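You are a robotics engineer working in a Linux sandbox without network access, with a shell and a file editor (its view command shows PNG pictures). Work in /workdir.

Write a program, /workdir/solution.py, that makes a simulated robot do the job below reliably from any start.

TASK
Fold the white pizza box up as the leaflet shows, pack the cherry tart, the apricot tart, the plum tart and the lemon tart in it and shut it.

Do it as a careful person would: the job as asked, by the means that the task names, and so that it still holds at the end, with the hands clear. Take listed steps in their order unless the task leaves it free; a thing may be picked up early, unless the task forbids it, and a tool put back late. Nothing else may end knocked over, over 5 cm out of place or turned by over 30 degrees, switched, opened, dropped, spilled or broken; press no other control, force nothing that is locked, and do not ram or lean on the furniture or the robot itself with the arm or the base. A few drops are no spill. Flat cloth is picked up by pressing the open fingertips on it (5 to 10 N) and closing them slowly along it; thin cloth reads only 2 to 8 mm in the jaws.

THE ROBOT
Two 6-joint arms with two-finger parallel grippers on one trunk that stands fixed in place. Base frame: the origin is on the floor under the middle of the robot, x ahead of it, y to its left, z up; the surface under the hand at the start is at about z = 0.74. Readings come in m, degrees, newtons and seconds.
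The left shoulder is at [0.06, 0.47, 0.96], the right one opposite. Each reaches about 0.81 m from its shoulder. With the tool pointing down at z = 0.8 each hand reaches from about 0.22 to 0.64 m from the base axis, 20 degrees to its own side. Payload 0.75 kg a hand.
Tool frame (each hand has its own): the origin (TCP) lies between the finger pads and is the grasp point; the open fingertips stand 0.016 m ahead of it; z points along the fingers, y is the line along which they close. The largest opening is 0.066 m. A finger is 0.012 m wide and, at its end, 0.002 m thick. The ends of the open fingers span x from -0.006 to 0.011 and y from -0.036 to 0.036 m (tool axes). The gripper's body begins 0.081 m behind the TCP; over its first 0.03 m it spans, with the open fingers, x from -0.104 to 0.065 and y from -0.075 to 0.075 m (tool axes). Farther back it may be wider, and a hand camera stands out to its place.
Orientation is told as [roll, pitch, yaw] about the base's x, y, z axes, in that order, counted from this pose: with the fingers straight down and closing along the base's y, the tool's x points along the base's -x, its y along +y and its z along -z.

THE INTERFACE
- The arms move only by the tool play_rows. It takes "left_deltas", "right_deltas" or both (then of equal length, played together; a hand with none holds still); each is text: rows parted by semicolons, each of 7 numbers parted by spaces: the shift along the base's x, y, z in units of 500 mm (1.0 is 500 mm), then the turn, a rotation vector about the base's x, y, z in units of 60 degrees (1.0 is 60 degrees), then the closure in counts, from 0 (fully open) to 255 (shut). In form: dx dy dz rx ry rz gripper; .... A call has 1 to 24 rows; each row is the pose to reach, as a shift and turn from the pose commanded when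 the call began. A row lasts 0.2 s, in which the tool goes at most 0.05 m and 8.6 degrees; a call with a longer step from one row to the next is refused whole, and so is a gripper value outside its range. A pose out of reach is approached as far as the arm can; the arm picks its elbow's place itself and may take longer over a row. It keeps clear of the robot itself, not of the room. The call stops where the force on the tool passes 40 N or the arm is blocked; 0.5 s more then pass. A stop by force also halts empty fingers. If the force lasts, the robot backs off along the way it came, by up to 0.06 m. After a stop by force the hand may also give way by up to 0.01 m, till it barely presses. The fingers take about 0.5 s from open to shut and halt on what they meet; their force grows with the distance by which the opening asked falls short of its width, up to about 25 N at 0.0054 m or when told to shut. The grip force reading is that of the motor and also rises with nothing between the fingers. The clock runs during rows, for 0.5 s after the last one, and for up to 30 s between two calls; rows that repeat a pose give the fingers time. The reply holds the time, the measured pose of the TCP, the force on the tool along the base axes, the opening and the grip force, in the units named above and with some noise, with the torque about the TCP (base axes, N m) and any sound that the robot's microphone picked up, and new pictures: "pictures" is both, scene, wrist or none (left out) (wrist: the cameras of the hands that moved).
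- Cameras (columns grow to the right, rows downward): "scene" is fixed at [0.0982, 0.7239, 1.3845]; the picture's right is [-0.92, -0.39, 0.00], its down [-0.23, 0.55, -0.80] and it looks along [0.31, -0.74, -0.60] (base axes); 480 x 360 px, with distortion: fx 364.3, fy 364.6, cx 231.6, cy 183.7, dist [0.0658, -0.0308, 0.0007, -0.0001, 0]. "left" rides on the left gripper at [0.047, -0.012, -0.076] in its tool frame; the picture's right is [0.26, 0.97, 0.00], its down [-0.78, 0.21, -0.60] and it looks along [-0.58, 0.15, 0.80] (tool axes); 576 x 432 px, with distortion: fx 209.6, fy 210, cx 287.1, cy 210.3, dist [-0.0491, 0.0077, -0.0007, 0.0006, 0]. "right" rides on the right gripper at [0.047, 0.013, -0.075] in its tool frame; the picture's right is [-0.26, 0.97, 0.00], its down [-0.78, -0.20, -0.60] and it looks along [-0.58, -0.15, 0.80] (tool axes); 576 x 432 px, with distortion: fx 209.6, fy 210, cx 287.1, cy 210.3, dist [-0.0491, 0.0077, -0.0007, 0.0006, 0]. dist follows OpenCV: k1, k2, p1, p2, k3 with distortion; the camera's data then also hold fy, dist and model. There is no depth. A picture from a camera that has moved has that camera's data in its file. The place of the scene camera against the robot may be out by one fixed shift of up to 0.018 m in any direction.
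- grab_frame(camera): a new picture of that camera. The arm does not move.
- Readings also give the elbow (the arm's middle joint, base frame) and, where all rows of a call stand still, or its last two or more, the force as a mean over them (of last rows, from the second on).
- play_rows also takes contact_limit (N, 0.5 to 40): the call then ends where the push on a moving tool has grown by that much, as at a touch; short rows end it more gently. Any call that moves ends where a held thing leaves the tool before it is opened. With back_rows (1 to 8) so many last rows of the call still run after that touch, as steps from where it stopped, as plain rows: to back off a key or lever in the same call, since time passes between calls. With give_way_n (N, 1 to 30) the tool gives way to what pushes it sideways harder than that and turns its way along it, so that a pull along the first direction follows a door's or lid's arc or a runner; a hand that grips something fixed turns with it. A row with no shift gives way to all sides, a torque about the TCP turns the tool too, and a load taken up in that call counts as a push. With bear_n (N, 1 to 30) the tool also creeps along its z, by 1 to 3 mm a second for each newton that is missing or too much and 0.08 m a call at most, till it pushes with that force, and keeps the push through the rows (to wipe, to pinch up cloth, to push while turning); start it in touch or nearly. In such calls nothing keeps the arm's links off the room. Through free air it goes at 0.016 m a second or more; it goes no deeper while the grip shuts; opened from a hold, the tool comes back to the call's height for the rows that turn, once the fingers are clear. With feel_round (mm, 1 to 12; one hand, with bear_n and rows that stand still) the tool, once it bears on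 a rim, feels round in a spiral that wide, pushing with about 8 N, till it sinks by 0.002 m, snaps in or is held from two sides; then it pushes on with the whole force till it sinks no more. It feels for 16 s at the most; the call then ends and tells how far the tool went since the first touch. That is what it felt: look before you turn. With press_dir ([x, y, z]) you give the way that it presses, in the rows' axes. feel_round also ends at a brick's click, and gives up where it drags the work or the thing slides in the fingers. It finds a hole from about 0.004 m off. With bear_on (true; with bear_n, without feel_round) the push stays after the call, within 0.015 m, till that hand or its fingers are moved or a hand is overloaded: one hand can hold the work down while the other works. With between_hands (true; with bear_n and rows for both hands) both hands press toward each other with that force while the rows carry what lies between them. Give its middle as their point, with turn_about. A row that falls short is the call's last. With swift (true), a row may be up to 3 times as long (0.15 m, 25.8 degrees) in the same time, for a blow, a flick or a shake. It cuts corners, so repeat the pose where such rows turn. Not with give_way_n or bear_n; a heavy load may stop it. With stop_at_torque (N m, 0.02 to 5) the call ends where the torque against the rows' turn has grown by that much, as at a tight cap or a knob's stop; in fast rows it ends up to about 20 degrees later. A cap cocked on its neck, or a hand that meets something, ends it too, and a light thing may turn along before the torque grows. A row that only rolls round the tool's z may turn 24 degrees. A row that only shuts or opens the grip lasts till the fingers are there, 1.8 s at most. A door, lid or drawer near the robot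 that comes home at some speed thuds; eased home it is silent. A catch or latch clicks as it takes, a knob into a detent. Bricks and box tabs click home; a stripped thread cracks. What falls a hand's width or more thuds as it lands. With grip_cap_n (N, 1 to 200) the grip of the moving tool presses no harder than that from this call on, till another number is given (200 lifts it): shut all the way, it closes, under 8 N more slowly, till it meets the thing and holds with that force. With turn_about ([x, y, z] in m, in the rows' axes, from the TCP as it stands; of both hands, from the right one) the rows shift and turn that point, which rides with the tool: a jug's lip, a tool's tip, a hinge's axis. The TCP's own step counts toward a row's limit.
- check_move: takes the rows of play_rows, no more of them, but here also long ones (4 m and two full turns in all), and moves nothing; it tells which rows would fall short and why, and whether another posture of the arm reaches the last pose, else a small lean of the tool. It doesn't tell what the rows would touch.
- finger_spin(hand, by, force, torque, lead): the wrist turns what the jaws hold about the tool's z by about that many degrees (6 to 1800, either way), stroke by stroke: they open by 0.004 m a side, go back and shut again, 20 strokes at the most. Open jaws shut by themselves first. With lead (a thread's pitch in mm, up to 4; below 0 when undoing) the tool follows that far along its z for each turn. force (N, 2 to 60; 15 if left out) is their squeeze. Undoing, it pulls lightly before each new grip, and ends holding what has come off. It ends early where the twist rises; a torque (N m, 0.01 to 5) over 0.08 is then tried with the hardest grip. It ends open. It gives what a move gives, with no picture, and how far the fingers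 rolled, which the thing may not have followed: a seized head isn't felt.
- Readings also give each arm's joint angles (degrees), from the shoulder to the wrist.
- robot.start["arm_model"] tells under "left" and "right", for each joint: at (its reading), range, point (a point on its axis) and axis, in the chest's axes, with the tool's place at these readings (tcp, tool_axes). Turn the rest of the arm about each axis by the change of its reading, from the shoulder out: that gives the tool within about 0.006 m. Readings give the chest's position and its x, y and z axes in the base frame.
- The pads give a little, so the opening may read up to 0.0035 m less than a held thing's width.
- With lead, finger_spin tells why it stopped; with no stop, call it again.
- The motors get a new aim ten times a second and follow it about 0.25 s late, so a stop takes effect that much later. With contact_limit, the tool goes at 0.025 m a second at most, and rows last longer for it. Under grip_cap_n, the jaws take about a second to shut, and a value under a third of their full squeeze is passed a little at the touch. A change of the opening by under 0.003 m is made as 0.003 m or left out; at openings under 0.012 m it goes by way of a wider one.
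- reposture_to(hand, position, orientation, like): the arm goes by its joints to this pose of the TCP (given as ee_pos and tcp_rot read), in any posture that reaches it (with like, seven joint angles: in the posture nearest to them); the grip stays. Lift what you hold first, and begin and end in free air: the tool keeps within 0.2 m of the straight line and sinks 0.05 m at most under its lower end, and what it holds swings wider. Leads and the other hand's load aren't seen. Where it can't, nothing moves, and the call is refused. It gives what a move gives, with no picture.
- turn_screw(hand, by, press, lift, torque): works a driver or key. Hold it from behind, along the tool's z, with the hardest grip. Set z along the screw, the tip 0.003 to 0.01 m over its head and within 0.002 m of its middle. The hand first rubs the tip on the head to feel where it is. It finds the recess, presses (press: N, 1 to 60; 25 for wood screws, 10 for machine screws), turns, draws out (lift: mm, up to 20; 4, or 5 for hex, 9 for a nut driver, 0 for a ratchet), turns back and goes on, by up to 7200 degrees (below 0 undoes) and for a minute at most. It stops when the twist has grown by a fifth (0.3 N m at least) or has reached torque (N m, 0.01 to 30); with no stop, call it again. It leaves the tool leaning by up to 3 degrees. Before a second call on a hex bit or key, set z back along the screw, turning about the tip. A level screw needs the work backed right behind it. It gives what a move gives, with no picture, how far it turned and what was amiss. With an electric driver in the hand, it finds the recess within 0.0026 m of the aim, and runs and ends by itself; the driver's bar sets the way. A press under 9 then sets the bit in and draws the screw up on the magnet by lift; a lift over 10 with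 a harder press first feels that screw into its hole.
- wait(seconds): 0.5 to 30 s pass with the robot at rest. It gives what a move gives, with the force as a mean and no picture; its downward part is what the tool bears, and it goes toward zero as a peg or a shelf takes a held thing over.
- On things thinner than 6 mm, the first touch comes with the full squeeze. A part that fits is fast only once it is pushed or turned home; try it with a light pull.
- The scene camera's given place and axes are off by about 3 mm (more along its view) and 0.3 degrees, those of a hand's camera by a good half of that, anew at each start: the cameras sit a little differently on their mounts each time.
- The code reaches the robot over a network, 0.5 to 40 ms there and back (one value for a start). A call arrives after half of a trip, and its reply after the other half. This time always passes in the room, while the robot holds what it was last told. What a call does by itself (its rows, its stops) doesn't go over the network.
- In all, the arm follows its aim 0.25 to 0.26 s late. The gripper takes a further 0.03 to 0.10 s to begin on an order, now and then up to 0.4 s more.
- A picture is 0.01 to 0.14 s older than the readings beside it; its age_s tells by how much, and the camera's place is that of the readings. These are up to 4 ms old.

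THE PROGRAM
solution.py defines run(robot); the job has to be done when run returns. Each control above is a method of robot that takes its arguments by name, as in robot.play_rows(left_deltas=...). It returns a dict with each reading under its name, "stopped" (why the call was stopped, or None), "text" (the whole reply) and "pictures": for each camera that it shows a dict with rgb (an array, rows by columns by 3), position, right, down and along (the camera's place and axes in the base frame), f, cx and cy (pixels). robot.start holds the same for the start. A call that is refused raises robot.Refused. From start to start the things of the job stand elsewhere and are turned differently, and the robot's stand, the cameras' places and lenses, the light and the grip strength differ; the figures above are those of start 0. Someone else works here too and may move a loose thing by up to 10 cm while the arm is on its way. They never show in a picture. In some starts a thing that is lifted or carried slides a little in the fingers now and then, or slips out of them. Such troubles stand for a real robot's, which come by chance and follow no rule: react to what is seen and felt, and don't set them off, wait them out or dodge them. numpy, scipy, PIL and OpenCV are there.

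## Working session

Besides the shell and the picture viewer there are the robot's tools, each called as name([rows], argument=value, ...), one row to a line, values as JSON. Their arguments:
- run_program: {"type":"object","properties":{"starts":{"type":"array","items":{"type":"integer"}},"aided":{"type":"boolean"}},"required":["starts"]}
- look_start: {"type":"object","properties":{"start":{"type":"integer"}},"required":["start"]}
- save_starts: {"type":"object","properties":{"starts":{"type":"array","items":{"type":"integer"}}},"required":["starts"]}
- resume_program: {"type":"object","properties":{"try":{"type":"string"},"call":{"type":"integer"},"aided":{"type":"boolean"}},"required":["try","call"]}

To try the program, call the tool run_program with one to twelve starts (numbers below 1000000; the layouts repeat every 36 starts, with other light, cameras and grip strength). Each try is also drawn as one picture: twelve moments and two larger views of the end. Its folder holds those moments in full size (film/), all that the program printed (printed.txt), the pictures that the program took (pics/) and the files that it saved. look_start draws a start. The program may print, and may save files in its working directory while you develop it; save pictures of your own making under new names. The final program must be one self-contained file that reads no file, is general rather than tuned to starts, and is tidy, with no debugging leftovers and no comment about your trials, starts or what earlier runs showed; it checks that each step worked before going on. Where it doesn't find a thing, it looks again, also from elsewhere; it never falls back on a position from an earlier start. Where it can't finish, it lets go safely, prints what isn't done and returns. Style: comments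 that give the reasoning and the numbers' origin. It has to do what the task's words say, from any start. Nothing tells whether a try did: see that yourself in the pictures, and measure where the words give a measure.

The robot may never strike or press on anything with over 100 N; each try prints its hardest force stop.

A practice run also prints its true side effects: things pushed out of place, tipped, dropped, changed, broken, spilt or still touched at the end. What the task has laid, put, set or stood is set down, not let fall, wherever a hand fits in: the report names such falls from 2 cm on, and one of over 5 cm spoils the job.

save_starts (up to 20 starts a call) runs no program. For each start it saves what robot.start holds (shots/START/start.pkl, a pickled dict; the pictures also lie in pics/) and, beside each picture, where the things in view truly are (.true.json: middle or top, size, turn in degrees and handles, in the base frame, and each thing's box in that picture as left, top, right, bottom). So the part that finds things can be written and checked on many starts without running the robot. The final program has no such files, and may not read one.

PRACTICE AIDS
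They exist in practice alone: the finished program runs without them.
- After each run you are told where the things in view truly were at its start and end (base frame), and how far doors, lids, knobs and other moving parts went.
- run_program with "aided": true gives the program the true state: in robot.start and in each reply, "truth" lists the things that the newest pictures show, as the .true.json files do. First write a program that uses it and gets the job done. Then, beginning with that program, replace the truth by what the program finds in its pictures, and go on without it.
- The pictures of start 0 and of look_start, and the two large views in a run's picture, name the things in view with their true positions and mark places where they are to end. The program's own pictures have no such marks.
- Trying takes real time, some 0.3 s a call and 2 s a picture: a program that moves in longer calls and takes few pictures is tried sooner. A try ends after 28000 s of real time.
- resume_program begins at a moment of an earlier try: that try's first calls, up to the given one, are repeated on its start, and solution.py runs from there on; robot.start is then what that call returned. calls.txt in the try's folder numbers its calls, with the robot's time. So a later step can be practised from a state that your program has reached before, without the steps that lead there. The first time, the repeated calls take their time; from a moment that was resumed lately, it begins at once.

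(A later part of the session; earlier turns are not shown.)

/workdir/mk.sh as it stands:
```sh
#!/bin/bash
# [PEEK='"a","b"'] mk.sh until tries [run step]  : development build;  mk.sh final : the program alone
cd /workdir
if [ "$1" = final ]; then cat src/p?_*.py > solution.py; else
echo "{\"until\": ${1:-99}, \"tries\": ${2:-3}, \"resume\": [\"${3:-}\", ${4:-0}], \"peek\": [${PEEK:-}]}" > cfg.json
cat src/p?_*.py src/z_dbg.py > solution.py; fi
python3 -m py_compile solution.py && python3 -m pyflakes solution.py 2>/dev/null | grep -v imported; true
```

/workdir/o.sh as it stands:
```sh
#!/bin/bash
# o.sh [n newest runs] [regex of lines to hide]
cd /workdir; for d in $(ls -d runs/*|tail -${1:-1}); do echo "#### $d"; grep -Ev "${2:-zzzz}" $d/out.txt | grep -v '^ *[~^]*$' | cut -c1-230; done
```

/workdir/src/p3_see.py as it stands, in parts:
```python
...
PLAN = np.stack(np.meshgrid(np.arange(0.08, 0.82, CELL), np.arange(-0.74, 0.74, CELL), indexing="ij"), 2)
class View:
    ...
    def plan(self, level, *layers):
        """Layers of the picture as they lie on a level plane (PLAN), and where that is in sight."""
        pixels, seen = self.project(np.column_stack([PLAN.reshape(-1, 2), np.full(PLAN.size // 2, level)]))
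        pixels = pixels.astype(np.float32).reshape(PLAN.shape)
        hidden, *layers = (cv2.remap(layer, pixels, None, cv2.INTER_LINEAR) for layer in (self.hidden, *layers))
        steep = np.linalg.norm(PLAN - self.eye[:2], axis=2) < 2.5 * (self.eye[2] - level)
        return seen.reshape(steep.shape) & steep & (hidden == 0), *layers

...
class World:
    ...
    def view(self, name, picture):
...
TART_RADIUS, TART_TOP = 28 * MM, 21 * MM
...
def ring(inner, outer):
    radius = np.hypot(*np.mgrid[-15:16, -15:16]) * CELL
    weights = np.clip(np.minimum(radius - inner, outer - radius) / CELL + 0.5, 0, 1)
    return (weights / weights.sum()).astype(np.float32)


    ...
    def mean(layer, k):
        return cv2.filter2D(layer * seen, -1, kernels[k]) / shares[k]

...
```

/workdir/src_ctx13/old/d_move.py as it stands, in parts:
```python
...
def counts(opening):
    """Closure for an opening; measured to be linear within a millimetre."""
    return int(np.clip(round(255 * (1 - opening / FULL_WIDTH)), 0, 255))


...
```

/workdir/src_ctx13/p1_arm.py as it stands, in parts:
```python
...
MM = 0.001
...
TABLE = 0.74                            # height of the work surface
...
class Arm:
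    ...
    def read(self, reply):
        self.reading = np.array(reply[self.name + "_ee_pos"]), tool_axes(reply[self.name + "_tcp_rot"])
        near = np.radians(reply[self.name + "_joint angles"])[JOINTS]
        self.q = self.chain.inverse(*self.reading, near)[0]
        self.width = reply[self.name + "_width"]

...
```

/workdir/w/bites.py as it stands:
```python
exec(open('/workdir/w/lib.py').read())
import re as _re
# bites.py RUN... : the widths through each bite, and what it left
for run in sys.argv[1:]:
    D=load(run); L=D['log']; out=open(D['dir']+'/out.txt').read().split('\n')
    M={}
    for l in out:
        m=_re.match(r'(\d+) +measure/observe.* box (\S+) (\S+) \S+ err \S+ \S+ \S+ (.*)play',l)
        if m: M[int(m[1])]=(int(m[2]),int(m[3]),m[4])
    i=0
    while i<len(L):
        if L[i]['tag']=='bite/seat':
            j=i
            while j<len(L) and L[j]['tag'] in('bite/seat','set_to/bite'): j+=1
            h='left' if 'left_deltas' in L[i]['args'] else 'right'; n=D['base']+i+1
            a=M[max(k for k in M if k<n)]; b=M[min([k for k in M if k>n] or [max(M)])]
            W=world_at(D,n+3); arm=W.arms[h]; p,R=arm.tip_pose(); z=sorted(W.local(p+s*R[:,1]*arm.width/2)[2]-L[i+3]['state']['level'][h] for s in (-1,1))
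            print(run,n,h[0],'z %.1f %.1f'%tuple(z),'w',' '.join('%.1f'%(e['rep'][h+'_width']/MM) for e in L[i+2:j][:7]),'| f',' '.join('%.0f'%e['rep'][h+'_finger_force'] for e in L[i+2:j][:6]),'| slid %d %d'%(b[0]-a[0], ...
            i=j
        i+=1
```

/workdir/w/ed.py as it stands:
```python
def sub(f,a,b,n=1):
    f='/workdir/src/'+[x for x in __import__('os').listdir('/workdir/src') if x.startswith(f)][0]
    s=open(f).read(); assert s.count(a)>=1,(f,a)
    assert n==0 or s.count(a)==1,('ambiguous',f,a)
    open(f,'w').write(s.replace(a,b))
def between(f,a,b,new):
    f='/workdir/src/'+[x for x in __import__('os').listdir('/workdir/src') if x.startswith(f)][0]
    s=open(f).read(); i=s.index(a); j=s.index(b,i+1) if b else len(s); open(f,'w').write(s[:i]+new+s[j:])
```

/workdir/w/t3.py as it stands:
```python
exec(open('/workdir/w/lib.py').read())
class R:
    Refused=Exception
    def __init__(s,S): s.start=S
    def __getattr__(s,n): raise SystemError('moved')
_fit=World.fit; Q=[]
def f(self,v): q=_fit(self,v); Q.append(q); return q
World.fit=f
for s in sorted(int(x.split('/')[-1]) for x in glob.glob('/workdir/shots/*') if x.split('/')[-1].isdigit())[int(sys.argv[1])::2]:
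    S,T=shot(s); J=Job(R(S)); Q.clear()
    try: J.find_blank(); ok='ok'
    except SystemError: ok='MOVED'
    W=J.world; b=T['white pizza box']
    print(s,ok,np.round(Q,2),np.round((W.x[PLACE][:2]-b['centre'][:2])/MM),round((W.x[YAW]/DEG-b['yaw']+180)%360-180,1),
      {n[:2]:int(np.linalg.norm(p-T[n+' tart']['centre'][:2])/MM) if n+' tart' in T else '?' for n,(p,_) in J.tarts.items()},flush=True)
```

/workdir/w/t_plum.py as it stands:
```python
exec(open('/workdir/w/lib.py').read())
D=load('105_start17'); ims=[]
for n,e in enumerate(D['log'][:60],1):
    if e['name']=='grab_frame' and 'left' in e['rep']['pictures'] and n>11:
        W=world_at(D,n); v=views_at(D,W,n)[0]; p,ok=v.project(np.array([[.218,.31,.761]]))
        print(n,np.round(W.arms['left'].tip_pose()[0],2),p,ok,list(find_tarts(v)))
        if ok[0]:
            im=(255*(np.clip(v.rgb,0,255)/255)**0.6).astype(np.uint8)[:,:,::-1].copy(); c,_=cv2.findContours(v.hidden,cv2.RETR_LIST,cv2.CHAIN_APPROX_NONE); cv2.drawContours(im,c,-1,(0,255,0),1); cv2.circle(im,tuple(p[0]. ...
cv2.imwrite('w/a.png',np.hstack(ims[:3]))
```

```bash
cd /workdir && cat > w/e5.py <<'EOF'
exec(open('w/ed.py').read())
between('p3','# In the order of packing: hue','def ring(','''# In the order of packing: hue of each filling (degrees, the table taken as grey), the log of its
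# red against that of its crust, and its saturation; and by how much these vary.
FILLINGS = {"cherry": (2, -0.37, 0.8), "apricot": (28, 0.06, 0.87), "plum": (-8, -0.85, 0.48), "lemon": (47, 0.08, 0.8)}
FILLING_SPREAD = np.array([10, 0.2, 0.1])


''')
between('p3','def find_tarts(view',None,'''def colour_of(filling, crust, table):
    """The figures of FILLINGS from these pixels. The glaze shines, so only the least blue quarter counts."""
    plain = filling[np.argsort(filling[:, 2])[:len(filling) // 4 + 1]].mean(0)
    red, green, blue = tint = plain / table
    return np.array([np.degrees(np.arctan2(np.sqrt(3) * (green - blue), 2 * red - green - blue)),
                     np.log((plain[0] + 8) / (np.median(crust[:, 0]) + 8)), np.ptp(tint) / tint.max()])


def find_tarts(view, level=TABLE):
    """name -> (middle, its spread in m) of the tarts standing on this level that the view shows."""
    seen, warmth, rgb = view.plan(level + TART_TOP, view.warmth, view.rgb)
    if not seen.any():
        return {}
    crust = np.clip((warmth - np.median(warmth[seen]) - 0.05) / 0.1, 0, 1)
    kernels = ring(21 * MM, TART_RADIUS), ring(TART_RADIUS + MM, 36 * MM), ring(6 * MM, 15 * MM)
    shares = [np.maximum(cv2.filter2D(seen.astype(np.float32), -1, k), 1e-3) for k in kernels]
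    rim, around = (cv2.filter2D(crust * seen, -1, kernels[k]) / shares[k] for k in (0, 1))
    score = (rim - around) * (np.minimum.reduce(shares) > 0.55)
    peaks = (score > 0.5) & (score == cv2.dilate(score, np.ones((15, 15), np.uint8)))
    guesses, found = [], {}
    for i, j in np.argwhere(peaks[2:-2, 2:-2]) + 2:
        near = slice(i - 2, i + 3), slice(j - 2, j + 3)
        weights = np.maximum(score[near] - 0.7 * score[i, j], 0)
        middle = np.einsum("ij,ijk->k", weights, PLAN[near]) / weights.sum()
        # an error of aim grows with the distance and with the slant of the view
        slanted = np.sum((np.r_[middle, level] - view.eye) ** 2) / (view.eye[2] - level)
        spread = MM + (0.02 if view.arm else 0.006) * slanted / shares[0][i, j] ** 2
        if spread < 16 * MM:
            radius = np.linalg.norm(PLAN - PLAN[i, j], axis=2) / MM
            colour = colour_of(*(rgb[seen & (radius > a) & (radius < b)] for a, b in ((5, 19), (21, 27))), np.median(rgb[seen], 0))
            guesses += [(np.linalg.norm((colour - usual) / FILLING_SPREAD), name, middle, spread) for name, usual in FILLINGS.items()]
    for unlike, name, middle, spread in sorted(guesses, key=lambda guess: guess[0]):
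        if unlike < 6 and name not in found and all(middle is not other for other, _ in found.values()):
            found[name] = middle, spread
    return found
''')
EOF
python3 w/e5.py && python3 w/t_plum.py && (python3 w/t3.py 0 & python3 w/t3.py 1; wait) | awk '{print}' | grep -E "MOVED|: [0-9]{2,3}|\?" | cut -c1-150; ./mk.sh 99 6
```

```text
15 [0.43 0.42 0.98] [[ 160.23 -311.89]] [False] []
19 [0.36 0.42 0.98] [[194.91  12.09]] [ True] []
23 [0.43 0.26 0.98] [[ 286.38 -294.69]] [False] ['cherry']
27 [0.36 0.3  0.98] [[250.49  43.65]] [ True] ['cherry', 'plum']
31 [0.56 0.42 0.98] [[   47.25 -1899.51]] [False] ['cherry']
35 [0.56 0.26 0.98] [[  313.38 -1728.56]] [False] ['cherry']
39 [0.3  0.26 0.98] [[299.64 -17.97]] [False] []
18 ok [1.   0.46] [-5. -3.] -0.1 {'le': 7, 'ap': 7, 'pl': 10}
19 ok [1.   0.54] [-5. -2.] 0.2 {'pl': 10, 'le': 4, 'ap': 5, 'ch': 9}
29 ok [0.99 0.53] [-9. -2.] 0.0 {'le': 7, 'ap': 6, 'ch': 12}
31 ok [1.   0.45] [-6. -3.] -0.5 {'ch': 6, 'le': 12, 'ap': 5, 'pl': 4}
```

run_program(starts=[17,11,25], aided=true)

```text
start 17: the program ran to its end; ended at 1236 s after 785 calls; force stops 0; side effects: none; picture: runs/106_start17/film.png
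truly, at the start (base frame, m): white pizza box middle [0.372, -0.104, 0.741], turned -12.0 degrees; cherry tart middle [0.541, 0.301, 0.751], turned 111.0 degrees; white pizza box inside top [0.372, -0.103, 0.743], turned -12.0 degrees; apricot tart middle [0.298, -0.385, 0.751], turned 17.0 degrees; plum tart middle [0.218, 0.31, 0.751], turned 177.0 degrees; lemon tart middle [0.55, -0.266, 0.751], turned 175.0 degrees; white pizza box lid middle [0.422, 0.127, 0.741], turned to 0.0 degrees (shut 90.0, open 0.0); white pizza box left lid wing middle [0.319, 0.152, 0.741], turned to 0.0 degrees (shut 90.0, open 0.0); white pizza box lid flap middle [0.445, 0.235, 0.741], turned to 0.0 degrees (shut 90.0, open 0.0); white pizza box back wall middle [0.397, 0.014, 0.741], turned to -0.0 degrees (shut 90.0, open 0.0); white pizza box right lid wing middle [0.526, 0.107, 0.741], turned to 0.0 degrees (shut 90.0, open 0.0); white pizza box left back ear middle [0.285, 0.037, 0.741], turned to 0.0 degrees (shut 90.0, open 0.0); white pizza box front wall middle [0.346, -0.223, 0.741], turned to -0.0 degrees (shut 90.0, open 0.0); white pizza box right back ear middle [0.51, -0.011, 0.741], turned to 0.0 degrees (shut 90.0, open 0.0); white pizza box wall top middle [0.341, -0.249, 0.741], turned to -0.0 degrees (shut 90.0, open 0.0); white pizza box left side middle [0.259, -0.08, 0.741], turned to 0.0 degrees (shut 90.0, open 0.0)
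truly, at the end (base frame, m): white pizza box middle [0.406, -0.107, 0.742], turned -10.0 degrees; cherry tart middle [0.538, 0.394, 0.751], turned 121.0 degrees; white pizza box inside top [0.406, -0.106, 0.743], turned -10.0 degrees; apricot tart middle [0.364, -0.468, 0.751], turned -3.0 degrees; plum tart middle [0.349, 0.413, 0.751], turned 166.0 degrees; lemon tart middle [0.593, -0.314, 0.751], turned 167.0 degrees; white pizza box front wall middle [0.385, -0.226, 0.742], turned to 0.0 degrees (shut 90.0, open 0.0); white pizza box lid middle [0.447, 0.125, 0.741], turned to 0.1 degrees (shut 90.0, open 0.0); white pizza box wall top middle [0.38, -0.253, 0.742], turned to 0.5 degrees (shut 90.0, open 0.0); white pizza box inner wall middle [0.375, -0.28, 0.742], turned to -0.0 degrees (shut 90.0, open 0.0); white pizza box back wall middle [0.427, 0.012, 0.742], turned to -0.1 degrees (shut 90.0, open 0.0); white pizza box left lid wing middle [0.343, 0.147, 0.742], turned to 0.2 degrees (shut 90.0, open 0.0); white pizza box right front ear middle [0.498, -0.248, 0.742], turned to 0.9 degrees (shut 90.0, open 0.0); white pizza box right lid wing middle [0.551, 0.11, 0.742], turned to 0.2 degrees (shut 90.0, open 0.0); white pizza box left front ear middle [0.271, -0.208, 0.742], turned to 0.2 degrees (shut 90.0, open 0.0); white pizza box lid flap middle [0.466, 0.235, 0.742], turned to 0.2 degrees (shut 90.0, open 0.0)
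truly, parts that move: white pizza box lid turns from 90 (shut) to 0 (open) degrees: 0 at the start, 0 to 0.2 on the way, 0.1 at the end; white pizza box left lid wing turns from 90 (shut) to 0 (open) degrees: 0 at the start, 0 to 0.2 on the way, 0.2 at the end; white pizza box lid flap turns from 90 (shut) to 0 (open) degrees: 0 at the start, 0 to 0.2 on the way, 0.2 at the end; white pizza box back wall turns from 90 (shut) to 0 (open) degrees: -0 at the start, -0.2 to -0 on the way, -0.1 at the end; white pizza box right lid wing turns from 90 (shut) to 0 (open) degrees: 0 at the start, 0 to 0.2 on the way, 0.2 at the end; white pizza box left back ear turns from 90 (shut) to 0 (open) degrees: 0 at the start, 0 to 0.2 on the way, 0.2 at the end; white pizza box front wall turns from 90 (shut) to 0 (open) degrees: -0 at the start, -0.1 to 0.3 on the way, 0 at the end; white pizza box right back ear turns from 90 (shut) to 0 (open) degrees: 0 at the start, 0 to 0.5 on the way, 0.5 at the end

start 11: the program ran to its end; ended at 1235 s after 727 calls; force stops 0; side effects: none; picture: runs/106_start11/film.png
truly, at the start (base frame, m): white pizza box middle [0.327, -0.037, 0.741], turned 29.0 degrees; cherry tart middle [0.229, 0.396, 0.751], turned 72.0 degrees; white pizza box inside top [0.326, -0.035, 0.743], turned 29.0 degrees; apricot tart middle [0.435, -0.352, 0.751], turned -98.0 degrees; plum tart middle [0.385, 0.301, 0.751], turned -84.0 degrees; lemon tart middle [0.341, -0.356, 0.751], turned 24.0 degrees; white pizza box right back ear middle [0.37, 0.124, 0.741], turned to 0.0 degrees (shut 90.0, open 0.0); white pizza box right lid wing middle [0.304, 0.224, 0.741], turned to 0.0 degrees (shut 90.0, open 0.0); white pizza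 box back wall middle [0.269, 0.069, 0.741], turned to -0.0 degrees (shut 90.0, open 0.0); white pizza box lid middle [0.213, 0.17, 0.741], turned to -0.0 degrees (shut 90.0, open 0.0); white pizza box right side middle [0.429, 0.019, 0.741], turned to 0.0 degrees (shut 90.0, open 0.0); white pizza box left front ear middle [0.286, -0.2, 0.741], turned to -0.0 degrees (shut 90.0, open 0.0); white pizza box front wall middle [0.386, -0.143, 0.741], turned to -0.0 degrees (shut 90.0, open 0.0); white pizza box wall top middle [0.399, -0.166, 0.741], turned to -0.0 degrees (shut 90.0, open 0.0); white pizza box inner wall middle [0.412, -0.19, 0.741], turned to 0.0 degrees (shut 90.0, open 0.0); white pizza box left side middle [0.226, -0.093, 0.741], turned to 0.0 degrees (shut 90.0, open 0.0)
truly, at the end (base frame, m): white pizza box inside top [0.421, -0.029, 0.743], turned -1.0 degrees; white pizza box wall top middle [0.419, -0.124, 0.79], turned to 83.6 degrees (shut 90.0, open 0.0); white pizza box front wall middle [0.419, -0.128, 0.766], turned to 89.5 degrees (shut 90.0, open 0.0); white pizza box inner wall middle [0.419, -0.121, 0.767], turned to 96.9 degrees (shut 90.0, open 0.0); white pizza box back wall middle [0.423, 0.067, 0.766], turned to 87.5 degrees (shut 90.0, open 0.0)
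truly, parts that move: white pizza box right back ear turns from 90 (shut) to 0 (open) degrees: 0 at the start, -7.5 to 168.7 on the way, 89.6 at the end; white pizza box right lid wing turns from 90 (shut) to 0 (open) degrees: 0 at the start, 0 to 161.8 on the way, 87.8 at the end; white pizza box back wall turns from 90 (shut) to 0 (open) degrees: -0 at the start, -0.8 to 90.5 on the way, 87.5 at the end; white pizza box lid turns from 90 (shut) to 0 (open) degrees: -0 at the start, -1.4 to 94.2 on the way, 94.2 at the end; white pizza box right side turns from 90 (shut) to 0 (open) degrees: 0 at the start, 0 to 140.2 on the way, 89.5 at the end; white pizza box left front ear turns from 90 (shut) to 0 (open) degrees: -0 at the start, -9.1 to 144.6 on the way, 89.6 at the end; white pizza box front wall turns from 90 (shut) to 0 (open) degrees: -0 at the start, -0.2 to 91.4 on the way, 89.5 at the end; white pizza box wall top turns from 90 (shut) to 0 (open) degrees: -0 at the start, -0.4 to 103.8 on the way, 83.6 at the end

start 25: the program ran to its end; ended at 1222 s after 724 calls; force stops 0; side effects: none; picture: runs/106_start25/film.png
truly, at the start (base frame, m): white pizza box middle [0.379, -0.05, 0.741], turned 8.0 degrees; cherry tart middle [0.429, 0.393, 0.751], turned 160.0 degrees; white pizza box inside top [0.379, -0.048, 0.743], turned 8.0 degrees; apricot tart middle [0.333, -0.448, 0.751], turned 126.0 degrees; plum tart middle [0.543, 0.35, 0.751], turned -66.0 degrees; lemon tart middle [0.652, -0.234, 0.751], turned -169.0 degrees; white pizza box left front ear middle [0.283, -0.188, 0.741], turned to -0.0 degrees (shut 90.0, open 0.0); white pizza box front wall middle [0.397, -0.169, 0.741], turned to -0.0 degrees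 (shut 90.0, open 0.0); white pizza box wall top middle [0.401, -0.196, 0.741], turned to -0.0 degrees (shut 90.0, open 0.0); white pizza box left side middle [0.265, -0.067, 0.741], turned to 0.0 degrees (shut 90.0, open 0.0); white pizza box inner wall middle [0.405, -0.223, 0.741], turned to 0.0 degrees (shut 90.0, open 0.0); white pizza box left lid wing middle [0.239, 0.171, 0.741], turned to 0.0 degrees (shut 90.0, open 0.0); white pizza box left back ear middle [0.247, 0.052, 0.741], turned to 0.0 degrees (shut 90.0, open 0.0); white pizza box lid middle [0.344, 0.184, 0.741], turned to 0.0 degrees (shut 90.0, open 0.0); white pizza box back wall middle [0.361, 0.07, 0.741], turned to -0.0 degrees (shut 90.0, open 0.0); white pizza box right front ear middle [0.511, -0.154, 0.741], turned to -0.0 degrees (shut 90.0, open 0.0)
truly, at the end (base frame, m): white pizza box inside top [0.419, -0.038, 0.743], turned 0.0 degrees; white pizza box wall top middle [0.419, -0.133, 0.79], turned to 83.7 degrees (shut 90.0, open 0.0); white pizza box front wall middle [0.419, -0.136, 0.766], turned to 89.4 degrees (shut 90.0, open 0.0); white pizza box inner wall middle [0.419, -0.129, 0.767], turned to 95.5 degrees (shut 90.0, open 0.0); pizza box leaflet middle [0.747, 0.166, 0.873], turned -82.0 degrees
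truly, parts that move: white pizza box left front ear turns from 90 (shut) to 0 (open) degrees: -0 at the start, -8.4 to 144.7 on the way, 89.6 at the end; white pizza box front wall turns from 90 (shut) to 0 (open) degrees: -0 at the start, -0.2 to 91.4 on the way, 89.4 at the end; white pizza box wall top turns from 90 (shut) to 0 (open) degrees: -0 at the start, -0.1 to 107.1 on the way, 83.7 at the end; white pizza box left side turns from 90 (shut) to 0 (open) degrees: 0 at the start, 0 to 141.1 on the way, 89.6 at the end; white pizza box inner wall turns from 90 (shut) to 0 (open) degrees: 0 at the start, 0 to 108.7 on the way, 95.5 at the end; white pizza box left lid wing turns from 90 (shut) to 0 (open) degrees: 0 at the start, 0 to 158.3 on the way, 87.8 at the end; white pizza box left back ear turns from 90 (shut) to 0 (open) degrees: 0 at the start, -8.5 to 168.1 on the way, 89.6 at the end; white pizza box lid turns from 90 (shut) to 0 (open) degrees: 0 at the start, -1.4 to 94.6 on the way, 94.6 at the end
```

```bash
cd /workdir; ./o.sh 3 'q(0.[89]|1.0).* play 0.[0-3].$|tips|^0  |== STEP ([013-79]|1[0-2]) |left the tool' | cut -c1-190 | head -120
```

```text
#### runs/106_start11
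== STEP 2 placing the blank call 11 t10 real 13 level 0.0 0.0 edge 0.000
While placing the blank: the plum tart has been moved.
348 TEXT ['fold_front', 'press_home'] heard: click, click
== STEP 8 folding the lid's wings call 350 t585 real 485 level 0.0 1.4 
== STEP 13 packing the cherry tart call 624 t1064 real 779 level 0.2 1.4 
== STEP 14 packing the apricot tart call 643 t1097 real 802 level 0.2 1.4 
== STEP 15 packing the plum tart call 659 t1122 real 826 level 0.2 1.4 
== STEP 16 packing the lemon tart call 676 t1151 real 851 level 0.2 1.4 
== STEP 17 shutting the lid call 693 t1180 real 874 level 0.2 1.4 
DONE 723 pics 151 real 923 {'front': 90, 'top': 84, 'inner': 97, 'back': 88, 'lid': 94, 'flap': 84, 'side-': 90, 'fe-': 90, 'be-': 90, 'wing-': 88, 'side+': 90, 'fe+': 90, 'be+': 90, 'wing+'
#### runs/106_start17
== STEP 2 placing the blank call 11 t10 real 12 level 0.0 0.0 edge 0.000
While raising the sides: the box has slid from its station.
While raising the sides: the box does not slide to its station.
While raising the sides: the side+ does not stay up.
While raising the sides: the box has slid from its station.
While raising the sides: the box has slid from its station.
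While raising the sides: the box does not slide to its station.
GAVE UP
#### runs/106_start25
== STEP 2 placing the blank call 11 t10 real 14 level 0.0 0.0 edge 0.236
368 TEXT ['fold_front', 'press_home'] heard: click, click
== STEP 8 folding the lid's wings call 370 t599 real 492 level 0.0 0.6 
== STEP 13 packing the cherry tart call 621 t1051 real 776 level 0.6 0.6 
== STEP 14 packing the apricot tart call 640 t1083 real 798 level 0.6 0.6 
== STEP 15 packing the plum tart call 656 t1110 real 822 level 0.6 0.6 
== STEP 16 packing the lemon tart call 673 t1139 real 847 level 0.6 0.6 
== STEP 17 shutting the lid call 690 t1166 real 870 level 0.6 0.6 
DONE 720 pics 153 real 922 {'front': 89, 'top': 84, 'inner': 96, 'back': 88, 'lid': 95, 'flap': 85, 'side-': 90, 'fe-': 90, 'be-': 90, 'wing-': 88, 'side+': 90, 'fe+': 90, 'be+': 90, 'wing+'
```

```bash
cd /workdir && sed -n '1,400p' runs/106_start17/out.txt | grep -v tips | cut -c1-170 | sed -n '1,12p;22,100p'; python3 w/bites.py 106_start17 | head -30 | cut -c1-200
```

```text
== STEP 0 finding the blank call 0 t0 real 0 level 0.0 0.0 
0    srl q0.97 box 372 -108 -12.1 err -0.5 -4.4 -0.1 play 0.05
0    srl q0.40 box 437 50 168.1 err 65.0 154.4 -179.9 play 0.15
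== STEP 1 learning how the arms stand call 0 t0 real 3 level 0.0 0.0 
8   calibrate/observe slr q1.00 box 371 -108 -12.1 err -1.5 -3.6 -0.1 play 0.07
11   calibrate/observe lr q1.00 box 371 -107 -12.2 err -1.0 -2.8 -0.2 play 0.09
== STEP 2 placing the blank call 11 t10 real 12 level 0.0 0.0 edge 0.000
86   centre/observe lr q1.00 box 370 -106 -12.3 err -2.3 -2.0 -0.3 play 0.19
93   centre/observe slr q1.00 box 400 -111 -8.9 err -1.5 -2.2 0.1 play 0.11
98   centre/observe lr q1.00 box 401 -111 -8.9 err -1.4 -1.6 0.1 play 0.14
105   centre/observe slr q1.00 box 409 -113 -7.6 err -0.9 -1.9 0.4 play 0.12
== STEP 3 raising the sides call 105 t134 real 119 level 0.0 0.0 
215   <module>/find_box_again slr q1.00 box 375 -97 -16.5 err -2.0 -1.5 -0.5 play 0.11
215   <module>/find_box_again slr q1.00 box 375 -97 -16.5 err -1.9 -1.5 -0.5 play 0.11
220   centre/observe lr q1.00 box 376 -97 -16.5 err -1.5 -0.7 -0.5 play 0.16
227   centre/observe slr q0.98 box 392 -106 -13.2 err -0.4 -1.7 -0.2 play 0.21
232   centre/observe lr q1.00 box 392 -105 -13.3 err -0.5 -1.5 -0.3 play 0.07
239   centre/observe slr q1.00 box 395 -108 -12.1 err 0.3 -2.0 -0.1 play 0.11
244   centre/observe lr q1.00 box 396 -108 -12.1 err 0.7 -1.8 -0.1 play 0.08
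251   centre/observe slr q1.00 box 399 -109 -10.9 err 1.3 -2.7 0.1 play 0.11
256   centre/observe lr q1.00 box 400 -109 -10.9 err 1.8 -2.7 0.1 play 0.09
263   centre/observe slr q1.00 box 406 -110 -8.8 err 1.4 -2.2 0.2 play 0.08
268   centre/observe lr q1.00 box 406 -110 -8.9 err 1.3 -2.4 0.1 play 0.11
275   centre/observe slr q1.00 box 409 -111 -7.9 err 2.1 -2.8 0.1 play 0.07
While raising the sides: the box does not slide to its station.
285   <module>/find_box_again slr q1.00 box 409 -111 -7.9 err 2.0 -3.0 0.1 play 0.06
285   <module>/find_box_again slr q1.00 box 409 -111 -7.9 err 2.1 -3.2 0.1 play 0.06
291   measure/observe rr q0.99 box 409 -111 -7.9 err 1.6 -3.3 0.1 play 0.10
305   measure/observe rr q0.99 box 415 -114 -6.8 err 1.0 -2.9 0.2 side+=0.3~1(0.0) play 0.11
318   measure/observe rr q0.99 box 414 -113 -7.4 err 0.7 -2.8 -0.4 side+=0.5~1(0.2) play 0.12
331   measure/observe rr q0.99 box 414 -112 -7.8 err 1.6 -3.6 0.2 side+=0.4~1(0.0) play 0.15
345   measure/observe rr q1.00 box 411 -113 -8.3 err 1.1 -3.4 -0.3 side+=0.8~1(0.3) play 0.11
358   measure/observe rr q0.99 box 408 -113 -9.2 err 2.0 -2.8 -0.2 side+=0.5~1(0.1) play 0.10
371   measure/observe rr q0.99 box 403 -111 -10.7 err 1.7 -3.6 0.3 side+=0.7~1(0.1) play 0.12
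384   measure/observe rr q0.98 box 398 -109 -11.8 err 1.8 -3.6 0.2 side+=0.9~1(0.1) play 0.09
397   measure/observe rr q0.99 box 397 -108 -12.1 err 2.6 -3.8 -0.1 side+=0.6~1(0.1) play 0.11
410   measure/observe rr q0.99 box 392 -105 -13.5 err 2.9 -3.9 -0.5 side+=1.1~1(0.1) play 0.08
424   measure/observe rr q1.00 box 397 -108 -12.2 err 2.1 -3.9 -0.2 side+=0.9~1(-0.0) play 0.12
437   measure/observe rr q0.99 box 396 -107 -13.0 err 2.3 -3.7 -0.0 side+=0.8~1(0.0) play 0.14
While raising the sides: the side+ does not stay up.
456   <module>/find_box_again slr q1.00 box 402 -109 -11.5 err 1.0 -2.3 -0.5 side+=3.7~1(?0.0) play 0.16
456   <module>/find_box_again slr q1.00 box 402 -110 -11.5 err 1.2 -2.6 -0.5 side+=3.7~1(?0.0) play 0.16
461   centre/observe lr q1.00 box 403 -109 -11.4 err 1.6 -2.3 -0.4 play 0.10
468   centre/observe slr q1.00 box 410 -112 -8.5 err 0.7 -2.9 -0.5 play 0.08
474   measure/observe rr q0.99 box 410 -112 -8.5 err 1.3 -3.2 -0.5 play 0.08
488   measure/observe rr q0.99 box 416 -115 -7.1 err 0.8 -3.0 -0.1 side+=1.0~1(0.0) play 0.08
501   measure/observe rr q0.99 box 417 -115 -7.1 err 0.4 -3.1 -0.1 side+=0.7~1(0.0) play 0.07
514   measure/observe rr q0.99 box 413 -113 -8.8 err 1.6 -3.2 0.2 side+=0.8~1(0.1) play 0.08
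528   measure/observe rr q0.99 box 406 -112 -10.1 err 0.9 -3.3 -0.1 side+=0.8~1(0.1) play 0.08
541   measure/observe rr q0.99 box 412 -114 -9.0 err 1.3 -2.4 0.0 side+=0.9~1(0.0) play 0.10
554   measure/observe rr q0.99 box 408 -111 -10.4 err 1.1 -3.1 -0.4 side+=0.8~1(0.1) play 0.11
567   measure/observe rr q0.98 box 401 -106 -12.6 err 0.9 -2.8 0.4 side+=0.9~1(0.2) play 0.10
581   measure/observe rr q0.98 box 389 -102 -15.6 err 1.9 -3.6 0.4 side+=0.9~1(0.4) play 0.09
While raising the sides: the box has slid from its station.
591   <module>/find_box_again slr q1.00 box 388 -101 -15.6 err 1.3 -2.6 0.4 play 0.10
591   <module>/find_box_again slr q1.00 box 388 -101 -15.6 err 1.3 -2.5 0.4 play 0.10
596   centre/observe lr q1.00 box 388 -100 -15.6 err 1.1 -2.5 0.4 play 0.11
603   centre/observe slr q1.00 box 398 -107 -12.2 err 1.3 -3.0 -0.2 play 0.15
608   centre/observe lr q1.00 box 399 -107 -12.1 err 1.5 -3.2 -0.1 play 0.09
615   centre/observe slr q1.00 box 401 -108 -11.2 err 2.4 -3.5 -0.2 play 0.09
620   centre/observe lr q1.00 box 401 -109 -11.2 err 2.4 -3.6 -0.2 play 0.07
627   centre/observe slr q1.00 box 408 -111 -8.7 err 1.9 -3.7 0.3 play 0.06
633   measure/observe rr q0.99 box 408 -111 -8.7 err 2.4 -3.9 0.3 play 0.09
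647   measure/observe rr q0.97 box 395 -107 -12.2 err 2.7 -3.9 -0.2 side+=1.0~1(0.1) play 0.11
661   measure/observe rr q0.99 box 401 -111 -10.9 err 2.7 -3.6 0.1 side+=1.1~1(0.0) play 0.06
674   measure/observe rr q0.99 box 397 -109 -12.0 err 3.2 -3.3 0.0 side+=1.0~1(0.0) play 0.11
687   measure/observe rr q1.00 box 394 -108 -13.0 err 2.9 -4.1 0.0 side+=0.9~1(0.0) play 0.11
699   measure/observe rr q0.99 box 388 -105 -14.1 err 3.3 -3.1 -0.1 side+=1.0~1(-0.0) play 0.12
713   measure/observe rr q0.96 box 375 -102 -17.3 err 3.4 -3.9 -0.3 side+=0.5~1(0.1) play 0.13
While raising the sides: the box has slid from its station.
723   <module>/find_box_again slr q1.00 box 374 -101 -17.2 err 2.4 -3.2 -0.2 play 0.09
723   <module>/find_box_again slr q1.00 box 375 -101 -17.2 err 2.5 -3.2 -0.2 play 0.09
728   centre/observe lr q1.00 box 374 -101 -17.2 err 2.4 -2.9 -0.2 play 0.20
735   centre/observe slr q0.97 box 401 -108 -13.7 err 2.7 -3.3 0.3 play 0.19
740   centre/observe lr q0.97 box 401 -109 -13.6 err 3.0 -3.7 0.4 play 0.08
747   centre/observe slr q1.00 box 403 -109 -12.4 err 2.7 -3.1 0.6 play 0.08
752   centre/observe lr q1.00 box 403 -109 -12.4 err 2.7 -3.3 0.6 play 0.10
759   centre/observe slr q1.00 box 405 -110 -11.4 err 3.5 -3.8 0.6 play 0.10
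764   centre/observe lr q1.00 box 406 -110 -11.4 err 3.6 -4.0 0.6 play 0.07
771   centre/observe slr q1.00 box 407 -111 -10.5 err 3.5 -3.7 0.5 play 0.06
776   centre/observe lr q1.00 box 408 -111 -10.5 err 3.5 -3.8 0.5 play 0.09
783   centre/observe slr q1.00 box 409 -111 -9.9 err 2.8 -4.0 0.1 play 0.06
While raising the sides: the box does not slide to its station.
GAVE UP
106_start17 112 r z -0.5 1.7 w 46.4 46.7 46.0 45.6 11.0 | f 1 1 9 12 0 | slid -5 2 ['side+=0.7~1(0.2)']
106_start17 126 r z -0.8 1.8 w 46.0 45.6 44.8 21.3 | f 0 0 10 1 | slid -2 3 ['side+=0.6~1(0.2)']
106_start17 139 r z -1.4 1.5 w 45.6 46.0 42.6 6.5 | f 0 1 10 2 | slid 0 0 ['side+=0.3~1(0.1)']
106_start17 152 r z -1.7 1.2 w 46.0 46.0 41.4 14.1 | f 0 0 9 2 | slid -3 2 ['side+=0.4~1(0.1)']
106_start17 165 r z -0.8 1.5 w 46.7 46.0 45.6 45.2 3.0 | f 0 0 10 12 0 | slid -3 0 ['side+=0.8~1(0.2)']
106_start17 179 r z -2.1 1.1 w 46.0 45.6 38.4 14.4 | f 0 0 10 2 | slid -6 2 ['side+=0.7~1(0.0)']
106_start17 192 r z -0.9 1.5 w 46.0 46.0 44.8 44.8 8.4 | f 0 0 10 13 0 | slid -13 5 ['side+=0.7~1(0.1)']
106_start17 292 r z 0.5 2.3 w 47.9 47.9 47.9 47.1 0.0 | f 6 5 10 12 4 | slid 6 -3 ['side+=0.3~1(0.0)']
106_start17 306 r z -1.2 1.4 w 46.0 46.0 44.8 17.9 | f 0 0 10 2 | slid -1 1 ['side+=0.5~1(0.2)']
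106_start17 319 r z -1.4 1.6 w 45.6 44.8 41.0 19.0 | f 0 0 10 2 | slid 0 1 ['side+=0.4~1(0.0)']
106_start17 332 r z -1.0 1.4 w 46.0 45.6 44.8 44.8 1.5 | f 0 0 10 13 0 | slid -3 -1 ['side+=0.8~1(0.3)']
106_start17 346 r z -1.4 1.2 w 45.6 45.6 42.6 10.6 | f 0 0 9 2 | slid -3 0 ['side+=0.5~1(0.1)']
106_start17 359 r z -1.6 1.2 w 45.6 45.6 42.2 10.3 | f 0 0 10 2 | slid -5 2 ['side+=0.7~1(0.1)']
106_start17 372 r z -1.8 0.8 w 46.0 45.6 41.0 18.6 | f 0 0 9 2 | slid -5 2 ['side+=0.9~1(0.1)']
106_start17 385 r z -0.9 1.6 w 46.0 46.0 45.2 37.6 | f 1 0 10 0 | slid -1 1 ['side+=0.6~1(0.1)']
106_start17 398 r z -1.7 1.2 w 45.6 45.6 40.3 17.5 | f 1 0 9 2 | slid -5 3 ['side+=1.1~1(0.1)']
106_start17 411 r z -1.0 1.4 w 46.7 46.4 45.2 45.2 0.0 | f 0 0 9 13 8 | slid 5 -3 ['side+=0.9~1(-0.0)']
106_start17 425 r z -2.0 0.8 w 46.4 46.0 40.3 9.5 | f 0 0 10 0 | slid -1 1 ['side+=0.8~1(0.0)']
106_start17 438 r z -1.6 0.8 w 46.4 46.4 45.2 44.8 0.8 | f 1 2 9 13 0 | slid 14 -5 []
106_start17 475 r z -0.3 1.9 w 48.3 48.3 47.9 47.5 0.0 | f 6 6 10 12 8 | slid 6 -3 ['side+=1.0~1(0.0)']
106_start17 489 r z -0.9 1.9 w 46.7 45.6 42.9 16.0 | f 1 0 10 2 | slid 1 0 ['side+=0.7~1(0.0)']
106_start17 502 r z -1.9 1.0 w 45.6 45.2 41.0 16.7 | f 0 0 10 2 | slid -4 2 ['side+=0.8~1(0.1)']
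106_start17 515 r z -1.4 0.9 w 46.0 45.6 44.8 44.5 1.9 | f 0 0 11 13 0 | slid -7 1 ['side+=0.8~1(0.1)']
106_start17 529 r z -1.8 1.0 w 46.0 46.0 42.6 0.0 | f 0 0 11 21 | slid 6 -2 ['side+=0.9~1(0.0)']
106_start17 542 r z -1.9 0.8 w 46.0 46.4 43.3 11.4 | f 0 0 10 2 | slid -4 3 ['side+=0.8~1(0.1)']
106_start17 555 r z -2.0 0.9 w 46.0 46.0 41.8 14.8 | f 0 0 10 2 | slid -7 5 ['side+=0.9~1(0.2)']
106_start17 568 r z -1.3 1.1 w 46.7 46.4 46.0 45.6 10.3 | f 2 2 9 13 0 | slid -12 4 ['side+=0.9~1(0.4)']
106_start17 634 r z -0.8 1.3 w 46.4 46.4 46.0 45.6 10.3 | f 1 1 10 12 1 | slid -13 4 ['side+=1.0~1(0.1)']
106_start17 648 r z -1.0 1.6 w 46.0 46.0 44.8 44.8 0.0 | f 0 0 10 13 1 | slid 6 -4 ['side+=1.1~1(0.0)']
106_start17 662 r z -2.0 0.9 w 46.4 46.0 41.0 17.9 | f 0 0 10 3 | slid -4 2 ['side+=1.0~1(0.0)']
```

```bash
cd /workdir && cat w/bites.py w/tips.py; python3 w/tips.py 106_start17 r 112-120 165-173 | cut -c1-200; python3 w/bites.py 106_start11 106_start25 105_start1 | cut -c1-150 | awk 'NR%1==0' | head -50
```

```text
exec(open('/workdir/w/lib.py').read())
import re as _re
# bites.py RUN... : the widths through each bite, and what it left
for run in sys.argv[1:]:
    D=load(run); L=D['log']; out=open(D['dir']+'/out.txt').read().split('\n')
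    M={}
    for l in out:
        m=_re.match(r'(\d+) +measure/observe.* box (\S+) (\S+) \S+ err \S+ \S+ \S+ (.*)play',l)
        if m: M[int(m[1])]=(int(m[2]),int(m[3]),m[4])
    i=0
    while i<len(L):
        if L[i]['tag']=='bite/seat':
            j=i
            while j<len(L) and L[j]['tag'] in('bite/seat','set_to/bite'): j+=1
            h='left' if 'left_deltas' in L[i]['args'] else 'right'; n=D['base']+i+1
            a=M[max(k for k in M if k<n)]; b=M[min([k for k in M if k>n] or [max(M)])]
            W=world_at(D,n+3); arm=W.arms[h]; p,R=arm.tip_pose(); z=sorted(W.local(p+s*R[:,1]*arm.width/2)[2]-L[i+3]['state']['level'][h] for s in (-1,1))
            print(run,n,h[0],'z %.1f %.1f'%tuple(z),'w',' '.join('%.1f'%(e['rep'][h+'_width']/MM) for e in L[i+2:j][:7]),'| f',' '.join('%.0f'%e['rep'][h+'_finger_force'] for e in L[i+2:j][:6]),'| slid %d %d'%(b[0]-a[0],b[1]-a[1]),b[2].split()[-1:] )
            i=j
        i+=1
exec(open('/workdir/w/lib.py').read())
# tips.py RUN hand a-b ... : fingertips in the box frame as believed
D=load(sys.argv[1]); hs=[h for h in HANDS if h[0] in sys.argv[2]]
for a in sys.argv[3:]:
    lo,_,hi=a.partition('-')
    for n in range(int(lo),int(hi or lo)+1):
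        if n-D['base']>len(D['log']): break
        e=D['log'][n-D['base']-1]
        if 'left_ee_pos' not in e['rep']: continue
        W=world_at(D,n); txt=''
        for h in hs:
            if len(hs)>1 and h+'_deltas' not in e['args'] and e['args'].get('hand')!=h: continue
            arm=W.arms[h]; p,R=arm.tip_pose(); B=W.box_axes(); g=arm.tip_pose(e['state']['goal'][h])[0]
            f=lambda v:'(%6.1f %6.1f %5.1f)'%tuple(v)
            txt+=' %s %s %s w%.1f z%s F%s miss%s L%.1f'%(h[0],f(W.local(p-R[:,1]*arm.width/2)),f(W.local(p+R[:,1]*arm.width/2)),arm.width/MM,np.round(np.degrees(np.arcsin((B.T@R[:,2])[:2]))).astype(int),np.round(B.T@e['rep'][h+'_wrist_force']).astype(int),np.round(B.T@(p-g)/MM,1),e['state']['level'][h])
        print(n,e['tag'].split('/')[-1],txt,(e['rep'].get('stopped') or '')[:30])
112 seat  r ( 144.5  -79.0  12.9) (  84.8  -79.2  15.5) w59.7 z[-2  0] F[-8 -6 -1] miss[ 0.2 -1.1  0.4] L0.0 
113 seat  r ( 143.3  -79.4  -0.3) (  84.4  -79.1   2.6) w58.9 z[-3  0] F[6 3 8] miss[-0.6 -1.3 -0.7] L0.0 
114 seat  r ( 138.4  -79.0   0.1) (  92.0  -79.2   2.2) w46.4 z[-3  0] F[-11  -7   5] miss[ 0.7 -1.1 -0.4] L-0.2 
115 bite  r ( 138.8  -79.2  -0.7) (  92.2  -79.2   1.5) w46.7 z[-3  0] F[ 7  3 19] miss[ 0.5 -1.2 -1.2] L-0.2 
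116 bite  r ( 138.1  -79.3  -0.7) (  92.2  -79.3   1.5) w46.0 z[-3  0] F[ 5  3 17] miss[ 0.1 -1.3 -1.1] L-0.2 
117 bite  r ( 137.1  -79.3  10.6) (  92.2  -79.1   2.3) w45.6 z[11  0] F[ 3  2 20] miss[-0.1 -1.2 -0.5] L-0.2 
118 bite  r ( 111.0  -78.9   6.5) ( 100.6  -78.9   2.8) w11.0 z[20 -1] F[-3 -1  8] miss[-7.7 -0.9 -6.1] L-0.2 
119 withdraw  r ( 136.5  -78.4  28.2) (  75.1  -78.3   5.8) w65.4 z[20 -1] F[ 6  6 -3] miss[0.  0.6 0. ] L-0.2 
120 withdraw  r ( 120.3  -79.5  69.7) (  58.8  -79.4  47.5) w65.4 z[20 -1] F[-5 -6 -1] miss[-1.  -1.  -0.7] L-0.2 
165 seat  r ( 144.4  -78.4  12.3) (  84.5  -78.5  15.5) w60.0 z[-3  0] F[-2 -1 -3] miss[-0.  -0.5 -1.2] L1.4 
166 seat  r ( 142.1  -79.6   0.2) (  82.9  -79.5   3.8) w59.3 z[-3  0] F[1 1 6] miss[-1.9 -1.6 -1.1] L1.4 
167 seat  r ( 136.7  -78.8   0.4) (  90.1  -78.7   3.0) w46.7 z[-3  0] F[2 2 3] miss[-1.  -0.8 -0.9] L1.0 
168 bite  r ( 136.1  -78.8   0.1) (  90.1  -78.7   2.4) w46.0 z[-3  0] F[-3 -4 15] miss[ 0.  -0.8 -1.3] L1.0 
169 bite  r ( 135.7  -78.9   0.1) (  90.2  -78.7   2.5) w45.6 z[-3  0] F[-2 -3 17] miss[-0.1 -0.8 -1.3] L1.0 
170 bite  r ( 134.5  -78.9  11.6) (  90.1  -78.7   3.2) w45.2 z[11  0] F[ 8  8 19] miss[-0.3 -0.8 -0.7] L1.0 
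171 bite  r ( 104.8  -79.1   4.6) ( 102.0  -79.1   3.6) w3.0 z[20 -1] F[-4  1 14] miss[-7.8 -1.1 -7.7] L1.0 
172 withdraw  r ( 136.1  -78.4  30.3) (  74.3  -78.7   7.8) w65.7 z[20 -1] F[ 2  2 -2] miss[1.8 0.6 1.3] L1.0 
173 withdraw  r ( 120.5  -79.0  71.5) (  58.8  -79.1  49.1) w65.7 z[20 -1] F[2 4 0] miss[ 1.5 -0.4  0.1] L1.0 
106_start11 105 r z 0.0 2.2 w 46.4 46.4 46.0 45.6 45.2 44.4 58.0 | f 0 0 10 12 15 16 | slid -3 1 ['side+=20.7~1(22.2)']
106_start11 120 r z 0.1 2.2 w 43.6 43.6 42.8 40.8 40.0 38.8 58.4 | f 0 0 9 10 10 11 | slid 0 1 ['side+=35.9~1(36.5)']
106_start11 163 r z 0.4 2.5 w 46.4 46.4 46.0 45.6 45.6 44.4 57.6 | f 1 0 10 12 15 16 | slid 4 2 ['side-=22.8~1(23.7)']
106_start11 178 r z 0.8 2.6 w 43.6 43.6 43.2 42.4 41.2 38.0 58.0 | f 0 0 9 10 10 12 | slid 4 2 ['side-=39.0~0(39.9)']
106_start11 268 r z 0.7 2.5 w 46.4 46.4 46.0 45.2 43.2 43.2 57.6 | f 1 1 9 13 16 16 | slid 0 1 ['inner=9.6~1(12.5)']
106_start11 283 r z 0.8 2.8 w 47.2 47.2 46.8 45.6 42.8 42.0 57.6 | f 5 4 9 12 14 16 | slid 0 0 ['inner=18.6~1(21.2)']
106_start11 383 l z 0.3 2.2 w 39.2 38.8 38.8 38.4 37.2 36.0 50.0 | f 4 2 9 11 14 16 | slid -2 -1 ['wing+=22.1~1(23.8)']
106_start11 398 l z 0.5 2.2 w 37.2 36.8 36.8 34.8 32.4 31.2 50.4 | f 5 4 9 10 10 11 | slid 0 -1 ['wing+=37.2~1(37.9)']
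106_start11 452 l z 0.4 2.5 w 37.6 38.0 36.4 14.4 | f 0 1 9 1 | slid 4 -4 ['wing-=0.3~1(0.4)']
106_start11 465 l z -0.4 2.1 w 38.4 38.4 38.4 37.6 37.6 36.4 50.0 | f 1 1 8 12 16 16 | slid 2 -1 ['wing-=25.1~1(25.1)']
106_start11 480 l z 0.2 2.6 w 36.0 36.0 34.8 32.8 32.4 30.0 50.0 | f 3 4 9 10 10 12 | slid 0 -1 ['wing-=42.6~0(41.7)']
106_start11 534 l z 0.0 2.0 w 38.0 38.0 37.2 36.8 36.4 36.4 49.6 | f 0 0 9 12 16 17 | slid 3 -5 ['flap=23.0~1(23.7)']
106_start11 549 l z -0.2 1.9 w 35.6 35.6 35.2 34.4 33.6 31.2 49.6 | f 1 1 9 9 10 10 | slid 2 0 ['flap=41.4~1(38.9)']
106_start25 83 r z -0.5 1.5 w 46.2 45.6 45.2 45.2 45.2 0.0 0.0 | f 0 0 10 13 17 0 | slid -1 -1 ['side+=5.7~1(4.9)']
106_start25 99 r z -0.7 1.4 w 46.4 45.6 45.0 44.8 44.8 44.0 57.6 | f 1 0 10 13 16 15 | slid -3 1 ['side+=25.8~1(24.9)']
106_start25 114 r z 0.3 2.1 w 43.4 43.2 42.8 39.6 39.2 37.6 57.8 | f 2 1 8 10 9 11 | slid 0 2 ['side+=41.0~1(40.4)']
106_start25 170 r z -0.1 1.8 w 46.2 46.2 45.4 17.8 | f 0 0 9 0 | slid 8 4 ['side-=1.7~1(0.2)']
106_start25 183 r z -0.8 1.7 w 46.2 46.4 45.8 45.6 45.6 16.2 0.0 | f 0 1 10 12 16 0 | slid -4 -1 ['side-=17.2~1(17.1)']
106_start25 199 r z -0.7 1.8 w 44.2 44.8 43.6 42.8 42.6 40.8 57.6 | f 0 1 8 10 10 10 | slid 1 1 ['side-=33.6~1(34.5)']
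106_start25 301 r z 0.4 2.4 w 47.2 47.2 47.0 46.6 43.6 42.8 57.8 | f 6 7 10 11 14 15 | slid 0 0 ['inner=10.4~1(13.2)']
106_start25 377 l z 0.6 2.5 w 39.0 38.8 38.8 38.2 11.8 | f 3 3 9 12 0 | slid -5 -1 ['wing+=2.3~1(1.7)']
106_start25 391 l z -1.2 1.5 w 38.8 38.8 38.2 37.8 36.8 35.8 50.8 | f 1 1 9 12 14 16 | slid 0 0 ['wing+=24.4~1(25.7)']
106_start25 406 l z -1.2 1.4 w 36.0 35.6 32.8 32.2 31.8 30.4 50.2 | f 0 0 9 10 10 11 | slid -1 0 ['wing+=41.7~1(41.7)']
106_start25 460 l z 0.4 2.4 w 38.2 38.2 38.0 37.6 37.4 0.0 | f 1 1 10 12 16 25 | slid -2 0 ['be+=78.0~1(73.9)']
106_start25 475 l z 0.4 2.5 w 39.4 39.2 39.2 38.6 37.2 37.2 49.8 | f 3 3 9 12 15 18 | slid 3 -2 ['be+=78.1~1(73.9)']
106_start25 490 l z 0.8 2.7 w 35.2 35.2 34.6 33.6 31.4 28.8 50.0 | f 2 2 10 10 8 11 | slid 2 -3 ['be+=78.2~1(73.9)']
106_start25 544 l z 0.5 2.6 w 38.8 38.8 38.4 38.0 37.6 36.0 49.6 | f 5 6 10 12 15 14 | slid 2 -3 ['be+=78.6~2(73.7)']
106_start25 559 l z 0.7 2.7 w 35.6 35.6 35.0 34.2 32.8 30.4 49.2 | f 0 0 9 10 10 12 | slid 1 -1 ['be+=78.6~2(73.7)']
105_start1 75 r z 0.0 2.1 w 46.2 46.2 45.9 45.5 45.1 0.0 0.0 | f 2 2 9 13 16 0 | slid -1 -3 ['side+=4.9~1(5.1)']
105_start1 91 r z 0.6 2.5 w 48.5 48.5 48.1 47.7 45.1 43.7 57.7 | f 6 6 10 12 16 16 | slid -1 1 ['side+=23.7~1(24.7)']
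105_start1 106 r z 1.0 2.7 w 43.7 43.7 43.3 41.1 39.2 37.7 58.5 | f 3 3 9 9 10 11 | slid 0 2 ['side+=40.9~1(41.2)']
105_start1 162 r z -0.5 1.4 w 46.2 45.9 43.3 22.6 | f 0 0 10 0 | slid 10 7 ['side-=1.0~1(0.3)']
105_start1 175 r z -0.1 2.5 w 47.7 47.7 47.4 46.6 45.5 44.4 58.1 | f 5 4 9 11 16 16 | slid 4 2 ['side-=22.7~1(22.7)']
105_start1 190 r z 0.4 2.8 w 44.8 44.8 44.4 43.3 42.2 38.5 58.1 | f 3 2 9 9 9 10 | slid 3 2 ['side-=38.6~1(38.6)']
105_start1 308 r z 0.8 2.7 w 46.2 46.2 46.2 45.5 43.7 42.9 57.7 | f 4 4 9 12 15 16 | slid 0 0 ['inner=10.6~1(13.9)']
105_start1 395 l z 0.6 2.7 w 38.9 38.9 38.5 38.1 37.4 35.9 50.0 | f 3 4 9 12 14 16 | slid 0 -1 ['wing+=21.7~1(23.0)']
105_start1 410 l z 0.3 2.2 w 36.6 36.3 35.5 33.3 32.9 31.4 50.3 | f 0 0 9 10 10 12 | slid -2 0 ['wing+=40.2~1(40.5)']
105_start1 464 l z 0.2 2.4 w 38.5 38.5 38.1 37.7 37.4 36.3 50.0 | f 0 1 9 12 16 15 | slid 2 -1 ['be+=78.5~1(73.9)']
105_start1 479 l z 0.8 2.7 w 36.3 35.9 35.5 34.4 33.7 31.1 50.3 | f 2 2 10 10 10 11 | slid 2 -3 ['be+=78.6~1(73.9)']
105_start1 535 l z 0.7 2.8 w 37.7 37.7 37.7 37.4 37.4 36.3 50.0 | f 2 2 9 12 16 16 | slid 2 -5 ['be+=78.8~2(73.8)']
105_start1 550 l z 0.5 2.5 w 37.0 36.6 36.6 35.5 33.3 30.7 50.0 | f 4 3 9 10 7 11 | slid 2 -1 ['be+=78.8~2(73.7)']
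```

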